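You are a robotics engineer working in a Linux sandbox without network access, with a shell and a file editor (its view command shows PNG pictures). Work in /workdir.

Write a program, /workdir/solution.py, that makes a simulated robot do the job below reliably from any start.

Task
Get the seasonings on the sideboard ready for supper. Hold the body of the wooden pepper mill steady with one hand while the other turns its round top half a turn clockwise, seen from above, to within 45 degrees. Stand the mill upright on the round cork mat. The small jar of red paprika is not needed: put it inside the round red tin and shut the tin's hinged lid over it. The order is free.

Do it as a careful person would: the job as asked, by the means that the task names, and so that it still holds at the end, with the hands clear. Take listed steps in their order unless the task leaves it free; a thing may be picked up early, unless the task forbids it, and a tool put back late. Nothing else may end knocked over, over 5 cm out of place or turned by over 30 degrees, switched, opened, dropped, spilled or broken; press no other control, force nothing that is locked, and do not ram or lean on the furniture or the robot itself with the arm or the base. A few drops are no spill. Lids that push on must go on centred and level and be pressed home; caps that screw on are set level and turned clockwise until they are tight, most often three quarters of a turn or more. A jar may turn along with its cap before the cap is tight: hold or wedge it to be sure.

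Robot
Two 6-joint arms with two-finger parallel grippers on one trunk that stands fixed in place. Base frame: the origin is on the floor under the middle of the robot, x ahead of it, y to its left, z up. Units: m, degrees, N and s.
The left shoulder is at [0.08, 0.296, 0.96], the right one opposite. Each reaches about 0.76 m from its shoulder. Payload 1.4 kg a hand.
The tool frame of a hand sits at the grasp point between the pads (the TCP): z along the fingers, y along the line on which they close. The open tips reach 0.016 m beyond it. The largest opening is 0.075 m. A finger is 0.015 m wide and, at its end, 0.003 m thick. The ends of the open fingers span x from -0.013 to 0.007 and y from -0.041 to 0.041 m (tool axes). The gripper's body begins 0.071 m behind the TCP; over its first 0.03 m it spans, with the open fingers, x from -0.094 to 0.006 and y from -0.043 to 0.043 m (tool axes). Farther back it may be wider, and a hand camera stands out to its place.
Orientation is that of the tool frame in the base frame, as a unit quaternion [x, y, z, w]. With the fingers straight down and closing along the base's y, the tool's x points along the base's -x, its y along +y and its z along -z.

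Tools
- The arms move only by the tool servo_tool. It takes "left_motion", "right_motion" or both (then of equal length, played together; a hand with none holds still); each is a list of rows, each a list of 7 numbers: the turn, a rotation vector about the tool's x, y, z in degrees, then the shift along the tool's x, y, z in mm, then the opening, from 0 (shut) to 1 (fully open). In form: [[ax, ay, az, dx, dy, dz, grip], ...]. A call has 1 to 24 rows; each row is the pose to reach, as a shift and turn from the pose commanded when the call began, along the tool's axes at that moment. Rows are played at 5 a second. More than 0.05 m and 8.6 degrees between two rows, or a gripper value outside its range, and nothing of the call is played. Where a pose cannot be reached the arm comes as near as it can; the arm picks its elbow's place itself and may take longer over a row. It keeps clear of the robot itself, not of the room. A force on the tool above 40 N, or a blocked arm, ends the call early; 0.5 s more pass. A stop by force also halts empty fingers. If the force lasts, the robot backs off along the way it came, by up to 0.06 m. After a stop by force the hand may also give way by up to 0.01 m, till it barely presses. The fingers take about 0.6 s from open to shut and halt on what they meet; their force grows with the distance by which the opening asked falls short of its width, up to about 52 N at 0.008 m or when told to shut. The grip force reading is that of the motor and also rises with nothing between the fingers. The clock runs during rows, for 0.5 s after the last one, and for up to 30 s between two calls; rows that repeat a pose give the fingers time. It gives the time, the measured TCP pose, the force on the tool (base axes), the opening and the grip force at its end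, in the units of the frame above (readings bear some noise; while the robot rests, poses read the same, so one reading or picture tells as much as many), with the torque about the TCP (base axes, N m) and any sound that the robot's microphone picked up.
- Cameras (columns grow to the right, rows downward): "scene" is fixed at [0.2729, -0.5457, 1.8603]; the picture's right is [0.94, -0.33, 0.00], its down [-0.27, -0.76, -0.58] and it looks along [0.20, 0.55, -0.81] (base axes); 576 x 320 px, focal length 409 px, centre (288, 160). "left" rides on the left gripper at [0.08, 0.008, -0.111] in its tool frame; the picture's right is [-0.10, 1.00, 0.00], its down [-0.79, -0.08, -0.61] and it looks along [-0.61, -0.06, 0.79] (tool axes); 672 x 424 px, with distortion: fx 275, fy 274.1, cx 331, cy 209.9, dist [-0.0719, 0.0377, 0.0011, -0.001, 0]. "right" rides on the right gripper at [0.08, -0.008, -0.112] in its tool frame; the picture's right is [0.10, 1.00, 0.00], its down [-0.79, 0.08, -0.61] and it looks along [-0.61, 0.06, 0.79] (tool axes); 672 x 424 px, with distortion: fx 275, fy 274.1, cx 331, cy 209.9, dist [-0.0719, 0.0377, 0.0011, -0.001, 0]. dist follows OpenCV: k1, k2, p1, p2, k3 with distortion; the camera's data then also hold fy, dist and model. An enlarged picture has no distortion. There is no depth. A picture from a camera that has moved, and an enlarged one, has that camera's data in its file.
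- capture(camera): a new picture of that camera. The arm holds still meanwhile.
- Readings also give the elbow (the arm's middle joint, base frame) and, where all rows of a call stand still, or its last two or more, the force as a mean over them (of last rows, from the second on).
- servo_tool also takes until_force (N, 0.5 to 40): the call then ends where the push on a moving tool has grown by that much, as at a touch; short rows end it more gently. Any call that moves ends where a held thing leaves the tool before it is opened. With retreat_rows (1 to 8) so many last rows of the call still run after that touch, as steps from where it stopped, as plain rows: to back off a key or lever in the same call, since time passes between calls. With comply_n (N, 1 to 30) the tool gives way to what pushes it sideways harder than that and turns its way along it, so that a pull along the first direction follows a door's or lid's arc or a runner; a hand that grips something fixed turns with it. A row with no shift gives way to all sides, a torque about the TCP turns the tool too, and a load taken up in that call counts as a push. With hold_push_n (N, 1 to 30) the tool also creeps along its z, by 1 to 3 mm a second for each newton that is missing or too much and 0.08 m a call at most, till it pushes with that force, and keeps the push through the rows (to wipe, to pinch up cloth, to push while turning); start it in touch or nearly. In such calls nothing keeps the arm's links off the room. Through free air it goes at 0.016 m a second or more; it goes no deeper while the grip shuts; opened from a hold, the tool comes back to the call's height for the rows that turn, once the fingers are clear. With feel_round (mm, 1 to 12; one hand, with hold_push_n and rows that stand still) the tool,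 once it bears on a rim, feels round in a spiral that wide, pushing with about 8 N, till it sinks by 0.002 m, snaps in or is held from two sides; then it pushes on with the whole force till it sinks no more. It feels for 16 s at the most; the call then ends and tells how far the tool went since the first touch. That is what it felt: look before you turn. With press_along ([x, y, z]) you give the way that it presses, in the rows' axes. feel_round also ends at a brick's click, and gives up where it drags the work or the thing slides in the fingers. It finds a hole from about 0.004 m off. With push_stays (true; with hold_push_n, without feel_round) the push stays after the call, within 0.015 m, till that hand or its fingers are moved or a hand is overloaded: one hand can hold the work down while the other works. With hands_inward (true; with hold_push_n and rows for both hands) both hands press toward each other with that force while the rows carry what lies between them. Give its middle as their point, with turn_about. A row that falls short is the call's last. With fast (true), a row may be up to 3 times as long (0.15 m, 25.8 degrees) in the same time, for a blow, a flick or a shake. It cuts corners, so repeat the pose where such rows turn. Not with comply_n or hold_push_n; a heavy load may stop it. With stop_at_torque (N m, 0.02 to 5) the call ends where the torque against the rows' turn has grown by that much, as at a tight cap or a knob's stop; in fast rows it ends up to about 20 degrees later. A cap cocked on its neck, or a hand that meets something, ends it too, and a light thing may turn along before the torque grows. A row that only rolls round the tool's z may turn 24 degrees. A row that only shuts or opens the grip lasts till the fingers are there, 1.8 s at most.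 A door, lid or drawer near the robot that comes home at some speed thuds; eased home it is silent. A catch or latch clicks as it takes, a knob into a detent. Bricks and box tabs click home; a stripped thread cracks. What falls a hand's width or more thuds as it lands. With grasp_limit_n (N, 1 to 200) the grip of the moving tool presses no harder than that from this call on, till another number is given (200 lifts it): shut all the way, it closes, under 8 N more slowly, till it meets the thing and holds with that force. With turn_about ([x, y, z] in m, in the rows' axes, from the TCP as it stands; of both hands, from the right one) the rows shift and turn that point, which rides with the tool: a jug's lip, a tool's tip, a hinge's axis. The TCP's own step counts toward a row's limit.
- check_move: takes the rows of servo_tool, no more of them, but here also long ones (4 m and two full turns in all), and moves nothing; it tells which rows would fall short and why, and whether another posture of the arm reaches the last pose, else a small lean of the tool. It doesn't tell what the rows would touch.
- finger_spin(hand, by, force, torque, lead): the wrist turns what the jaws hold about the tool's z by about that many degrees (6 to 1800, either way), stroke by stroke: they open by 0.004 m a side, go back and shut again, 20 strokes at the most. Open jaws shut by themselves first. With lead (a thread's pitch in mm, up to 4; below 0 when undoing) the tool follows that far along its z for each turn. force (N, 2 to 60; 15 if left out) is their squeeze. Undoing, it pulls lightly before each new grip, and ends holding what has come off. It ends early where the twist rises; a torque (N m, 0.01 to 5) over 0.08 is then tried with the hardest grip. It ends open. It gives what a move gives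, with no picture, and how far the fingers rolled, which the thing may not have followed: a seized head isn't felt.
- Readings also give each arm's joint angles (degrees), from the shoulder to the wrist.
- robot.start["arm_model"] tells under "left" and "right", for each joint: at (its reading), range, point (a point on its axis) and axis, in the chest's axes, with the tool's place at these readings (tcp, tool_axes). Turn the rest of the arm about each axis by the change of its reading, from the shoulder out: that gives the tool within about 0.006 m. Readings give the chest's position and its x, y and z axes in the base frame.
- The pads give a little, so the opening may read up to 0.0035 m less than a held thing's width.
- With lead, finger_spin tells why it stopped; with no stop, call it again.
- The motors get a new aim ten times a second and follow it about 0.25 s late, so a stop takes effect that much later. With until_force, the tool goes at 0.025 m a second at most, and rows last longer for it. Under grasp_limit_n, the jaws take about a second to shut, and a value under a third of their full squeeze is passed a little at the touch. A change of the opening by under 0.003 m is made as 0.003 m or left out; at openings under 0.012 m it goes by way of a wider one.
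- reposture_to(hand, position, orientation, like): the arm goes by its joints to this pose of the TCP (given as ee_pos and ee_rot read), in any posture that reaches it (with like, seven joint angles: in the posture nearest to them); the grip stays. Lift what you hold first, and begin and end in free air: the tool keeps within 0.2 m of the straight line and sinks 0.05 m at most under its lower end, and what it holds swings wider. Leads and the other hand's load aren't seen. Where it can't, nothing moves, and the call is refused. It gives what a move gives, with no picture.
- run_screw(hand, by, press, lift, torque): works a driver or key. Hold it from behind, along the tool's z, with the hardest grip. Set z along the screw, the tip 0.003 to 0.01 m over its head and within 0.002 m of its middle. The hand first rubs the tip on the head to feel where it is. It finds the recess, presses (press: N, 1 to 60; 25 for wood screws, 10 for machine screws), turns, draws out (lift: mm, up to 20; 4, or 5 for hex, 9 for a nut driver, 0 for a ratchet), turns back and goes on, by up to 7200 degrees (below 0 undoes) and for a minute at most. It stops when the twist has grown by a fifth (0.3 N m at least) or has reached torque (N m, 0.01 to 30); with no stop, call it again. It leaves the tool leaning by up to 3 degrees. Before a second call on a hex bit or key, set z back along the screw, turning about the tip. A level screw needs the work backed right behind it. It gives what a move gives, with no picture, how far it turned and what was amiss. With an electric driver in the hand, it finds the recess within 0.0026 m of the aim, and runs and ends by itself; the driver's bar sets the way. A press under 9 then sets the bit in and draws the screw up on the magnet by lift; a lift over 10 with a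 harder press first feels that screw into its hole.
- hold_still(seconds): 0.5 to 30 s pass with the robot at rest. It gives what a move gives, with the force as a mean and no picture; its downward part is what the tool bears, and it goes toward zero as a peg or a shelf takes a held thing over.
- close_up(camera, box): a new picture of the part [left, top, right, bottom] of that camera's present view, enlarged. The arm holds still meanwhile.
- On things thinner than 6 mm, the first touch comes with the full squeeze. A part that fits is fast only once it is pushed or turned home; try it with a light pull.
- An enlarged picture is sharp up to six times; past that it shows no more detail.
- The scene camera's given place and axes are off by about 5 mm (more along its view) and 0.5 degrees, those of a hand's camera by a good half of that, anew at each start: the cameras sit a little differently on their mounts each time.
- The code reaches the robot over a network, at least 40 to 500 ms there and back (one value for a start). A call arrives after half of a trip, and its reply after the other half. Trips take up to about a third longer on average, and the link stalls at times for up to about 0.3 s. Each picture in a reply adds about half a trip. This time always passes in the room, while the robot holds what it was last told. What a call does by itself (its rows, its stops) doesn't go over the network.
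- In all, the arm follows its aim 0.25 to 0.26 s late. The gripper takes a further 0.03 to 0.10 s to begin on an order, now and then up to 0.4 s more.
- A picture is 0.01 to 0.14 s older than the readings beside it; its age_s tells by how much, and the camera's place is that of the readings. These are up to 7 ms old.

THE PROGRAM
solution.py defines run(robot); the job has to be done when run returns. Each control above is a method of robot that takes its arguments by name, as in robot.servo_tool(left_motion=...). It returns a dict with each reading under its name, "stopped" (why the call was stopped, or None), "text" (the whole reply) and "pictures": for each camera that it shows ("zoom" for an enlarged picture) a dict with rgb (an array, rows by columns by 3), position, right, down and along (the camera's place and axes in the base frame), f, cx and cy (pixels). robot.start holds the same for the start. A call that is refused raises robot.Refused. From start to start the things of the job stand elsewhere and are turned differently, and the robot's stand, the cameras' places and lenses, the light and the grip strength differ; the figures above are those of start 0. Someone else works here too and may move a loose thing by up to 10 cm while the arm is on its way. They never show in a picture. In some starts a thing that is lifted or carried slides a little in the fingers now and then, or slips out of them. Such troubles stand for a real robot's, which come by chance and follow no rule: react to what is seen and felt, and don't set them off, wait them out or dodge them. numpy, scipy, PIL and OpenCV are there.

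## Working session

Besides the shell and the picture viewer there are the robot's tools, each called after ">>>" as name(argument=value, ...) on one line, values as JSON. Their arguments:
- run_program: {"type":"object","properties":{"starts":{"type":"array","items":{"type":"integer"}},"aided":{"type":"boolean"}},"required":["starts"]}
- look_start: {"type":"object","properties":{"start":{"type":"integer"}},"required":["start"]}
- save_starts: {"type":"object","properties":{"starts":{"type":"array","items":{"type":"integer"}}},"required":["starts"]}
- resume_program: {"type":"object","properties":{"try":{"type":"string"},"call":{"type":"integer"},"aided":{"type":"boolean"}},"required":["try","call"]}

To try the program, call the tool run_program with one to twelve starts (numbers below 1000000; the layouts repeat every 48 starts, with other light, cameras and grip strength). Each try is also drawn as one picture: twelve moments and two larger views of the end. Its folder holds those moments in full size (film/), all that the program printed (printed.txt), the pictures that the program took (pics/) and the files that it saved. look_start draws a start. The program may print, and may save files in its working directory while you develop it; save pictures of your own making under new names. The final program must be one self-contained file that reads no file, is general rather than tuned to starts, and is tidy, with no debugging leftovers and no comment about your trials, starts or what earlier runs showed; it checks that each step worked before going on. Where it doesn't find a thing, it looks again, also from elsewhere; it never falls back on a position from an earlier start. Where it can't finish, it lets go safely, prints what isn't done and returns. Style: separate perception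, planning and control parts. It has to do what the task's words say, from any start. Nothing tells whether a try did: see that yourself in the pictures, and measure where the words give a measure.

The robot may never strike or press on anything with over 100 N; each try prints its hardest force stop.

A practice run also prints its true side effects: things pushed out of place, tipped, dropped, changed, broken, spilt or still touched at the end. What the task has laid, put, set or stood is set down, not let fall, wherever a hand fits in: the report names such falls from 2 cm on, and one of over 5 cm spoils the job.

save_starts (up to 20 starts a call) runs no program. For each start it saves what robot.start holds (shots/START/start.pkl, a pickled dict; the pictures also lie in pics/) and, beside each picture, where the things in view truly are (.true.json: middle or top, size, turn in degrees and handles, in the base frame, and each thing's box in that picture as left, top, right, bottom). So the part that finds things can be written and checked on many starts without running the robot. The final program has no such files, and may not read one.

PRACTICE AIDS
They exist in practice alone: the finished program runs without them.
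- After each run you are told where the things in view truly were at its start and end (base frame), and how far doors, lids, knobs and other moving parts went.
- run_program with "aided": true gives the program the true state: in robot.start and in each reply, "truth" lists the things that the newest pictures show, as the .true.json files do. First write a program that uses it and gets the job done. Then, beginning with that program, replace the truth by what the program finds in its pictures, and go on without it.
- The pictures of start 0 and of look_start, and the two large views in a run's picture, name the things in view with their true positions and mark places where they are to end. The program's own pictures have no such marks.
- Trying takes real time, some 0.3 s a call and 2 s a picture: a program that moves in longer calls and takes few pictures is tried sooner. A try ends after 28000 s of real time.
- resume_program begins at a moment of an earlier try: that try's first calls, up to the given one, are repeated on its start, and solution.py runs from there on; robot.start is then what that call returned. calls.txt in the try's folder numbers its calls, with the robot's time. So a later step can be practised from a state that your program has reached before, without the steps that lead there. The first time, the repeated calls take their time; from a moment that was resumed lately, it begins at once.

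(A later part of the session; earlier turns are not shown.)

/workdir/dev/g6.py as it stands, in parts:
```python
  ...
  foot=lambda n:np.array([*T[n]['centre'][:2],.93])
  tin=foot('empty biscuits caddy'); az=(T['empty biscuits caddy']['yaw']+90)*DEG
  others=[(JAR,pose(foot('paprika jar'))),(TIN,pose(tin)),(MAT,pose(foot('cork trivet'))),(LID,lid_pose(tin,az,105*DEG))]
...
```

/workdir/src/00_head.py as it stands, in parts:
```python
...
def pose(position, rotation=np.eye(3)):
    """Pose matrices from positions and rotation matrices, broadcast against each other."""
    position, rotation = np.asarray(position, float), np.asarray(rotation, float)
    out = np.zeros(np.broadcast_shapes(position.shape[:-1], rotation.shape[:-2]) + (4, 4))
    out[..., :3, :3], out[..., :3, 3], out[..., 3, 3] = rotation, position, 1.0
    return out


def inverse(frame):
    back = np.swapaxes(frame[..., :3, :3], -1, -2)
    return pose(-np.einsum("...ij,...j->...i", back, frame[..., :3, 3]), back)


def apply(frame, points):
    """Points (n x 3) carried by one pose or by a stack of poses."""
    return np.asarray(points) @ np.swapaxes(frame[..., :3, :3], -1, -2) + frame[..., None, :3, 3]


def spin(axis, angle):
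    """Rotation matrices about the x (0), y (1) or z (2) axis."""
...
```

View /workdir/dev/v.png

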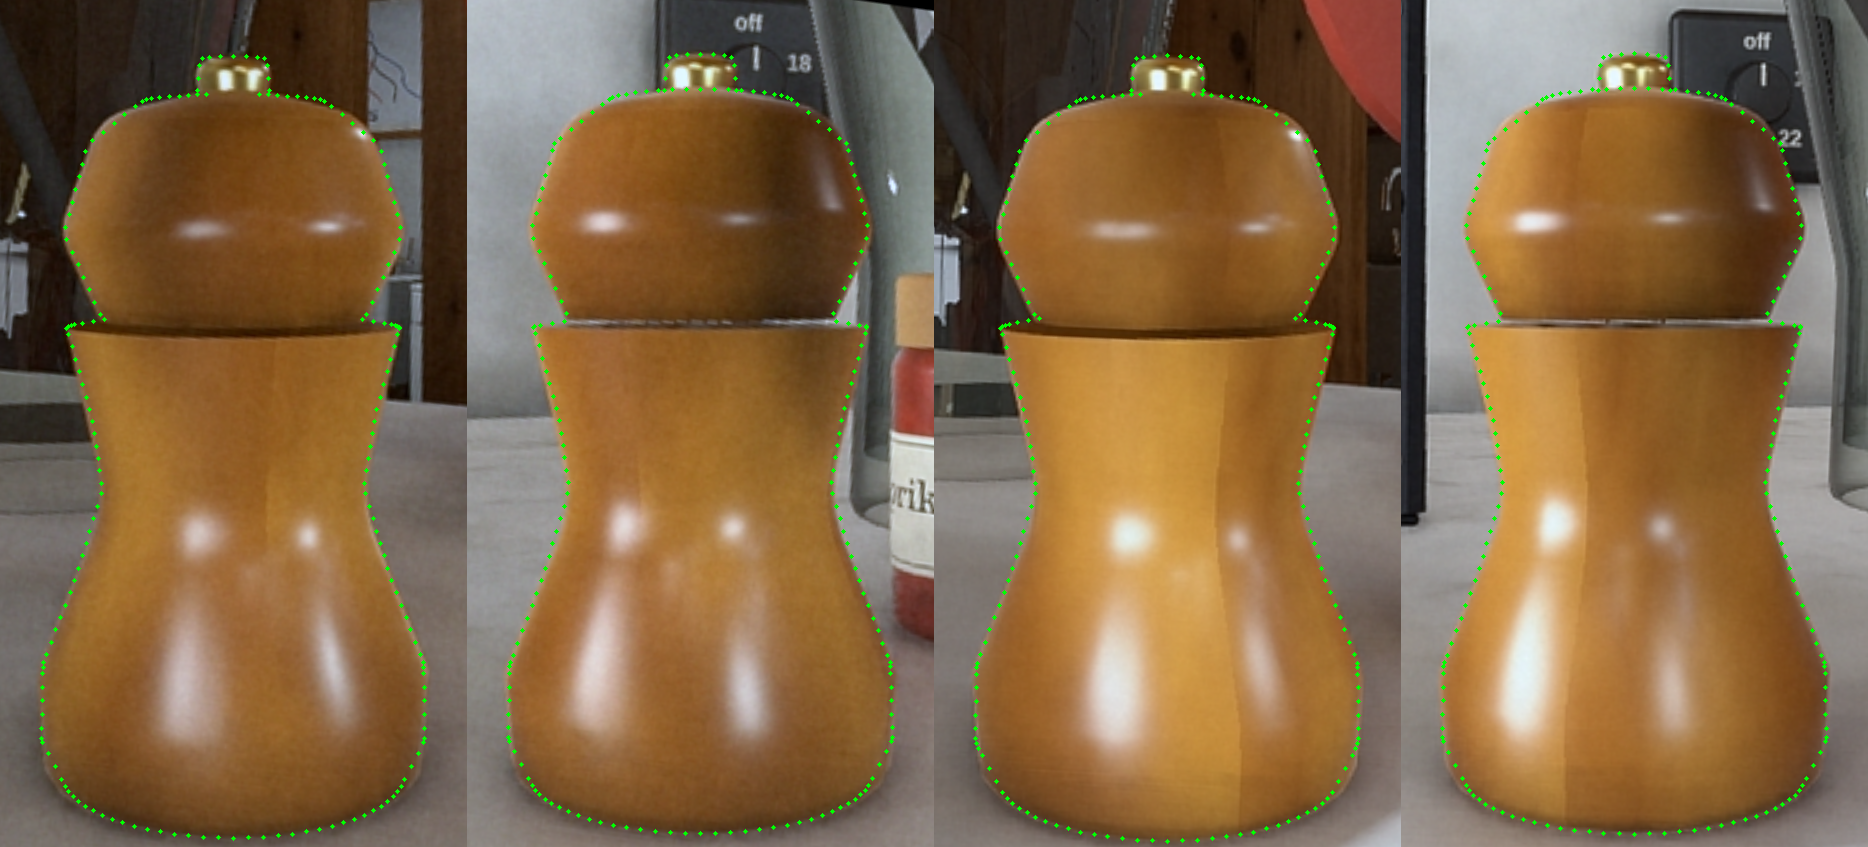

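```bash
cd /workdir; cat > src/05_things.py <<'E'
# ======================================================================================
# The things of the job and the robot's build
# ======================================================================================

TOP = 0.93  # height of the sideboard's top

# Outlines of the round things as (radius, height), from the middle of the foot to the middle of the top.
OUTLINES = {name: np.array(points) / 1000 for name, points in {
    "mill": [(0, 0), (25.5, 0), (28.5, 4), (28.8, 12), (28, 18), (23.4, 29), (19.7, 40), (19.9, 46), (21.5, 54),
             (25, 66), (19.8, 67), (25.5, 80), (22.2, 92.5), (18.5, 96.5), (11, 99.5), (5.2, 100.5), (5, 106),
             (0, 106)],
    "jar": [(0, 0), (18.8, 0), (20.6, 3), (20.6, 57), (18.5, 60), (19.8, 60.5), (19.8, 74), (18, 75), (0, 75)],
    "mat": [(0, 0), (89, 0), (90, 2), (90, 12), (88, 14), (0, 14)],
    "tin": [(0, 0), (67, 0), (70, 3), (70, 100), (0, 100)],
    "lid": [(0, 0), (70.8, 0), (70.8, 7), (40, 10.5), (0, 12)],
}.items()}
RADIUS = {name: outline[:, 0].max() for name, outline in OUTLINES.items()}
HEIGHT = {name: outline[:, 1].max() for name, outline in OUTLINES.items()}
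MILL_HEAD = 0.081  # height at which the mill's top is widest
TIN_WALL, TIN_FLOOR = 0.003, 0.009
HINGE = np.array([0.073, 0.0, 0.101])  # in the tin's frame, whose x points at the hinge
KNOB = np.array([-0.031, 0.0, 0.023])  # in the lid's frame
LID_OPEN = 105 * DEG


def lid_frame(tin, angle):
    """Pose of the middle of the lid's underside at these opening angles."""
    return tin @ pose(HINGE, spin(1, angle)) @ pose([-HINGE[0], 0.0, 0.0])


WIDEST = 0.075  # opening of the jaws
LEVEL_TOOL = np.array([[0.0, 0.0, 1.0], [0.0, 1.0, 0.0], [-1.0, 0.0, 0.0]])  # fingers ahead, camera below


def tool_pose(stance):
    """Tool poses from stances: x, y, z, then the fingers' azimuth, their dip and the roll about them."""
    stance = np.asarray(stance, float)
    return pose(stance[..., :3],
                spin(2, stance[..., 3]) @ spin(1, stance[..., 4]) @ spin(0, stance[..., 5]) @ LEVEL_TOOL)


def stance_of(frame):
    axes = frame[..., :3, :3] @ LEVEL_TOOL.T
    dip = np.arcsin(np.clip(-axes[..., 2, 0], -1, 1))
    upright = dip > 80 * DEG  # azimuth and roll are one and the same here, so the roll is taken as none
    azimuth = np.where(upright, np.arctan2(-axes[..., 0, 1], axes[..., 1, 1]),
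                       np.arctan2(axes[..., 1, 0], axes[..., 0, 0]))
    rest = spin(2, -azimuth) @ axes
    angles = [azimuth, np.arctan2(-rest[..., 2, 0], rest[..., 0, 0]), np.arctan2(-rest[..., 1, 2], rest[..., 1, 1])]
    return np.concatenate([frame[..., :3, 3], np.stack(angles, -1)], -1)


def _finger_balls():
    """Balls (x, y, z, radius) that fill the triangular finger on the +y side of shut jaws."""
    balls = []
    for z, back in [(13, -3), (6, -11), (-2, -19), (-11, -27), (-21, -36), (-32, -45), (-43, -54), (-54, -68),
                    (-64, -92)]:
        radius = np.clip(1.8 + 0.125 * (16 - z), 0, 11)
        count = int(np.clip(np.ceil((7 - back) / (3 * radius)), 2, 4))
        balls += [(x, radius, z, radius) for x in np.linspace(7 - radius, back + radius, count)]
    return np.array(balls) / 1000


class Arm:
    """Kinematics and bulk of one arm. Joints: yaw, shoulder, elbow, wrist dip, wrist yaw, roll."""

    SHOULDER, UPPER, FORE, WRIST, TOOL = 0.02, 0.264, np.array([0.245, 0, 0.06]), 0.074, np.array([0.1663, 0, -0.044])
    LOW = np.array([-140, -88, 14, -88, -88, -118]) * DEG
    HIGH = np.array([140, 118, 175, 88, 88, 118]) * DEG
    FINGER = _finger_balls()
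    # Convex groups of balls: the link that carries them (6 is the tool), then x, y, z and radius in mm.
    BULK = [(link, np.array(balls) / 1000) for link, balls in [
        (6, [(x, y, -84, 17) for x in (-9, -44, -79) for y in (-28, 0, 28)]),
        (6, [(-44, 0, z, 31) for z in (-110, -135, -160, -180)]),
        (6, [(x, 0, -122, 8) for x in (0, 15, 30, 45, 60)] + [(82, 0, -119, 18)]),
        (3, [(74, 0, 62, 38), (40, 0, 45, 30), (0, 0, 0, 42)]),
        (2, [(x, 0, 60, 32) for x in (50, 95, 140, 185, 225)]),
        (1, [(0, 0, z, 42) for z in (66, 132, 198, 264)])]]
    CAMERA_GROUP = 4  # the place of the camera's stalk among the groups, after the two fingers

    def __init__(self, name, start):
        self.name, self.side = name, 1 if name == "left" else -1
        points = np.array(start["arm_model"][name]["point"]) + start["chest position"]
        self.base = np.array([points[0, 0], points[0, 1], points[1, 2]])
        self.offsets = np.zeros(6)  # true minus read joint angles, as far as they are known

    def read_joints(self, reply):
        yaw, shoulder, _, elbow, dip, swing, roll = np.array(reply[self.name + "_joint angles"]) * DEG
        return np.array([-self.side * yaw, shoulder, elbow, dip, self.side * (swing - np.pi / 2), -self.side * roll])

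    def links(self, joints):
        """Poses of the six links and of the tool."""
        joints = np.moveaxis(np.asarray(joints), -1, 0)
        frames = [pose(self.base, spin(2, joints[0]))]
        for shift, axis, angle in [([self.SHOULDER, 0, 0], 1, joints[1]), (self.UPPER * UP, 1, joints[2] - np.pi / 2),
                                   (self.FORE, 1, joints[3]), ([self.WRIST, 0, 0], 2, joints[4]),
                                   (np.zeros(3), 0, joints[5])]:
            frames.append(frames[-1] @ pose(shift, spin(axis, angle)))
        return frames + [frames[-1] @ pose(self.TOOL, LEVEL_TOOL)]

    def tool(self, joints):
        return self.links(joints)[-1]

    def solve(self, tool):
        """Joint angles for tool poses, and the slack: about how far the tool is from the limits of its reach."""
        axes = tool[..., :3, :3] @ LEVEL_TOOL.T
        wrist = tool[..., :3, 3] - axes @ self.TOOL - self.base
        yaw = np.arctan2(wrist[..., 1], wrist[..., 0])
        axes = spin(2, -yaw) @ axes
        dip = np.arctan2(-axes[..., 2, 0], axes[..., 0, 0])
        out = np.hypot(wrist[..., 0], wrist[..., 1]) - self.SHOULDER - self.WRIST * np.cos(dip)
        up = wrist[..., 2] + self.WRIST * np.sin(dip)
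        span, fore, kink = np.hypot(out, up), np.linalg.norm(self.FORE), np.arctan2(self.FORE[2], self.FORE[0])
        bend = np.arccos(np.clip((span ** 2 - self.UPPER ** 2 - fore ** 2) / (2 * self.UPPER * fore), -1, 1))
        shoulder = np.arctan2(out, up) - np.arctan2(fore * np.sin(bend), self.UPPER + fore * np.cos(bend))
        joints = np.stack([yaw, shoulder, bend + kink, dip - shoulder - bend - kink + np.pi / 2,
                           np.arcsin(np.clip(axes[..., 1, 0], -1, 1)), np.arctan2(-axes[..., 1, 2], axes[..., 1, 1])], -1)
        room = np.minimum(joints - self.offsets - self.LOW, self.HIGH - joints + self.offsets).min(-1)
        return joints, np.minimum(self.UPPER + fore - span, 0.15 * room + np.where(bend > 0.1, 0, 1))

    def groups(self, joints, opening):
        """The arm's bulk as convex groups of balls (centres, radii); the two fingers come first."""
        links = self.links(joints)
        fingers = [(6, (self.FINGER + [0, opening / 2, 0, 0]) * [1, side, 1, 1]) for side in (1, -1)]
        return [(apply(links[link], balls[:, :3]), balls[:, 3]) for link, balls in fingers + self.BULK]

    def balls(self, joints, opening):
        centres, radii = zip(*self.groups(joints, opening))
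        return np.concatenate(centres, -2), np.concatenate(radii)


E
cat > dev/study1.py <<'E'
import pickle,json,time,sys
for f in ['00_head','05_things']: exec(open(f'/workdir/src/{f}.py').read())
np.set_printoptions(precision=3,suppress=True,linewidth=200)
def truth(i):
    s=pickle.load(open(f'/workdir/shots/{i}/start.pkl','rb'))
    T={}
    for c in ['left','right','scene']:
        for t in json.load(open(f'/workdir/shots/{i}/pics/000_{c}.true.json'))['things']: T[t['name']]=t
    return s,T
def rect(r,z,r0,r1,z0,z1):
    a=np.maximum(r0-r,r-r1);b=np.maximum(z0-z,z-z1)
    return np.hypot(np.maximum(a,0),np.maximum(b,0))+np.minimum(np.maximum(a,b),0)
def dist(P,tin):
    Q=apply(inverse(tin),P);r=np.hypot(Q[...,0],Q[...,1])
    d=np.minimum(rect(r,Q[...,2],.067,.07,0,.1),Q[...,2])
    Q=apply(inverse(lid_frame(tin,LID_OPEN)),P)
    d=np.minimum(d,rect(np.hypot(Q[...,0],Q[...,1]),Q[...,2],-1,.071,0,.011))
    return np.minimum(d,np.linalg.norm(Q-KNOB,axis=-1)-.012)
if __name__=='__main__':
  rng=np.random.default_rng(0)
  for i in range(48):
    s,T=truth(i); A=Arm('right',s); t=T['empty biscuits caddy']; az=(t['yaw']+90)*DEG
    tin=pose([*t['centre'][:2],TOP],spin(2,az))
    def ev(x):
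        off=x[:,:2]; st=np.c_[tin[:2,3]+off,np.full(len(x),TOP+TIN_FLOOR+.062),x[:,2:4],np.zeros(len(x))]
        top=st+np.c_[x[:,4:6],np.full(len(x),.105),x[:,6:8],np.zeros(len(x))]
        S=st[:,None]+(top-st)[:,None]*np.linspace(0,1,6)[:,None]
        Tt=tool_pose(S); q,sl=A.solve(Tt); C,R=A.balls(q,.052)
        m=np.minimum((dist(C,tin)-R).min((1,2)),sl.min(1)+.002)
        G=inverse(Tt[:,0])@pose(st[:,:3]-[0,0,.062]); J=apply(Tt@G[:,None],np.array([[0,0,.004],[0,0,.035],[0,0,.06]]))
        dj=(dist(J+[0,0,.0],tin)); Q=apply(inverse(tin),J); dj=rect(np.hypot(Q[...,0],Q[...,1]),Q[...,2]+.017,.067,.07,0,.1)-.021
        return np.minimum(m,dj.min((1,2)))
    lo=np.array([-.04,-.04,-1.5,.3,-.03,-.03,-.4,-.5]);hi=np.array([.04,.04,1.5,1.3,.03,.03,.4,.1])
    x=rng.uniform(lo,hi,(1500,8)); x[:,:2]*=.6; m=ev(x); t0=time.time()
    for k in range(12):
        e=np.argsort(-m)[:20]; y=np.clip(x[np.repeat(e,10)]+rng.normal(size=(200,8))*(hi-lo)*.08*.8**k,lo,hi)
        x=np.r_[x[e],y];m=np.r_[m[e],ev(y)]
    b=x[m.argmax()]
    print(i,t['centre'][:2],round((az/DEG+180)%360-180),'margin %.1f'%(m.max()*1000),b[:2],(b[2:4]/DEG).round(),(b[6:]/DEG).round())
E
time python3 dev/study1.py
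```

```text
0 [0.468, -0.256] -40 margin 22.2 [0. 0.] [33. 68.] [ -8. -11.]
1 [0.546, -0.222] 2 margin 22.0 [0.004 0.001] [14. 63.] [ -3. -25.]
2 [0.547, -0.168] 101 margin 21.8 [0.005 0.001] [14. 62.] [  3. -23.]
3 [0.549, -0.272] -62 margin 22.1 [0.003 0.   ] [ 6. 65.] [ 14. -28.]
4 [0.55, -0.183] -137 margin 21.7 [ 0.007 -0.001] [-12.  60.] [  8. -24.]
5 [0.444, -0.241] -180 margin 22.3 [0.001 0.001] [63. 67.] [-15. -25.]
6 [0.55, -0.293] 64 margin 22.0 [ 0.003 -0.001] [-11.  64.] [ -7. -21.]
7 [0.594, -0.235] -161 margin 19.5 [ 0.016 -0.011] [-33.  46.] [ -1. -29.]
8 [0.535, -0.253] -180 margin 21.7 [0.004 0.006] [57. 60.] [ -2. -28.]
9 [0.579, -0.225] 104 margin 21.5 [0.009 0.002] [14. 57.] [-11. -15.]
10 [0.565, -0.16] -70 margin 21.5 [0.008 0.004] [24. 57.] [  3. -14.]
11 [0.633, -0.228] -176 margin 7.2 [0.005 0.006] [54. 38.] [-17. -13.]
12 [0.541, -0.148] -178 margin 21.3 [0.006 0.008] [57. 56.] [ -7. -18.]
13 [0.618, -0.308] 71 margin 20.0 [0.017 0.   ] [ 1. 49.] [ -5. -17.]
14 [0.612, -0.208] 145 margin 19.8 [0.017 0.007] [22. 48.] [ 13. -28.]
15 [0.574, -0.247] -66 margin 21.6 [0.008 0.001] [ 7. 58.] [-15. -27.]
16 [0.579, -0.164] -97 margin 21.0 [0.012 0.003] [15. 54.] [ -5. -21.]
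17 [0.459, -0.196] -116 margin 22.3 [ 0.001 -0.   ] [-4. 67.] [  7. -17.]
18 [0.536, -0.205] -97 margin 22.0 [ 0.004 -0.001] [-8. 64.] [  9. -16.]
19 [0.549, -0.105] 174 margin 20.8 [0.009 0.009] [48. 53.] [ 11. -25.]
20 [0.551, -0.149] -107 margin 21.7 [0.008 0.002] [11. 58.] [-19. -20.]
21 [0.536, -0.194] -178 margin 21.6 [0.004 0.006] [58. 59.] [  7. -27.]
22 [0.459, -0.191] -19 margin 22.3 [0.001 0.001] [47. 67.] [ 20. -23.]
23 [0.546, -0.25] 115 margin 22.2 [0.003 0.001] [11. 65.] [-10. -17.]
24 [0.618, -0.345] -160 margin 18.9 [ 0.018 -0.013] [-37.  43.] [  3. -12.]
25 [0.564, -0.228] -107 margin 21.8 [0.006 0.001] [ 5. 60.] [-20. -18.]
26 [0.645, -0.306] 177 margin 4.8 [0.008 0.002] [43. 38.] [ -7. -19.]
27 [0.607, -0.255] -85 margin 20.4 [0.015 0.001] [ 5. 51.] [ 20. -25.]
28 [0.585, -0.308] 169 margin 19.6 [0.013 0.013] [43. 48.] [ -3. -17.]
29 [0.562, -0.232] -146 margin 21.6 [ 0.008 -0.004] [-25.  57.] [  2. -15.]
30 [0.551, -0.228] 83 margin 22.0 [0.004 0.   ] [ 4. 63.] [ 14. -21.]
31 [0.612, -0.28] 66 margin 20.2 [0.016 0.   ] [ 1. 50.] [ -8. -26.]
32 [0.548, -0.186] 69 margin 21.9 [0.005 0.001] [ 7. 62.] [  8. -11.]
33 [0.606, -0.15] -104 margin 19.6 [0.018 0.006] [17. 47.] [-22. -19.]
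34 [0.562, -0.281] 154 margin 21.6 [0.007 0.004] [29. 58.] [  5. -15.]
35 [0.617, -0.358] -86 margin 19.9 [ 0.018 -0.001] [-4. 48.] [ 22. -26.]
36 [0.578, -0.278] -175 margin 18.9 [ 0.012 -0.012] [-47.  47.] [ -0. -25.]
37 [0.547, -0.248] -5 margin 22.0 [0.003 0.   ] [-1. 65.] [ -6. -21.]
38 [0.594, -0.26] -20 margin 21.0 [0.012 0.002] [10. 54.] [-16. -17.]
39 [0.615, -0.346] -145 margin 19.9 [ 0.017 -0.005] [-17.  48.] [ -6. -18.]
40 [0.604, -0.128] -10 margin 19.4 [0.02  0.005] [14. 45.] [  6. -18.]
41 [0.58, -0.209] -168 margin 18.3 [ 0.017 -0.016] [-43.  42.] [  5. -12.]
42 [0.454, -0.281] 56 margin 22.3 [ 0.001 -0.   ] [-15.  67.] [-3. -8.]
43 [0.594, -0.305] 90 margin 21.1 [0.012 0.001] [ 5. 54.] [-17. -17.]
44 [0.551, -0.229] -53 margin 21.9 [0.004 0.002] [24. 63.] [-15. -20.]
45 [0.559, -0.176] -135 margin 21.5 [ 0.009 -0.001] [-9. 57.] [-18. -25.]
46 [0.568, -0.183] 68 margin 21.6 [0.008 0.003] [20. 57.] [ -7. -21.]
47 [0.568, -0.341] 92 margin 21.7 [0.007 0.   ] [ 1. 60.] [  1. -16.]
real	0m54.871s
user	0m45.087s
sys	0m9.526s
```

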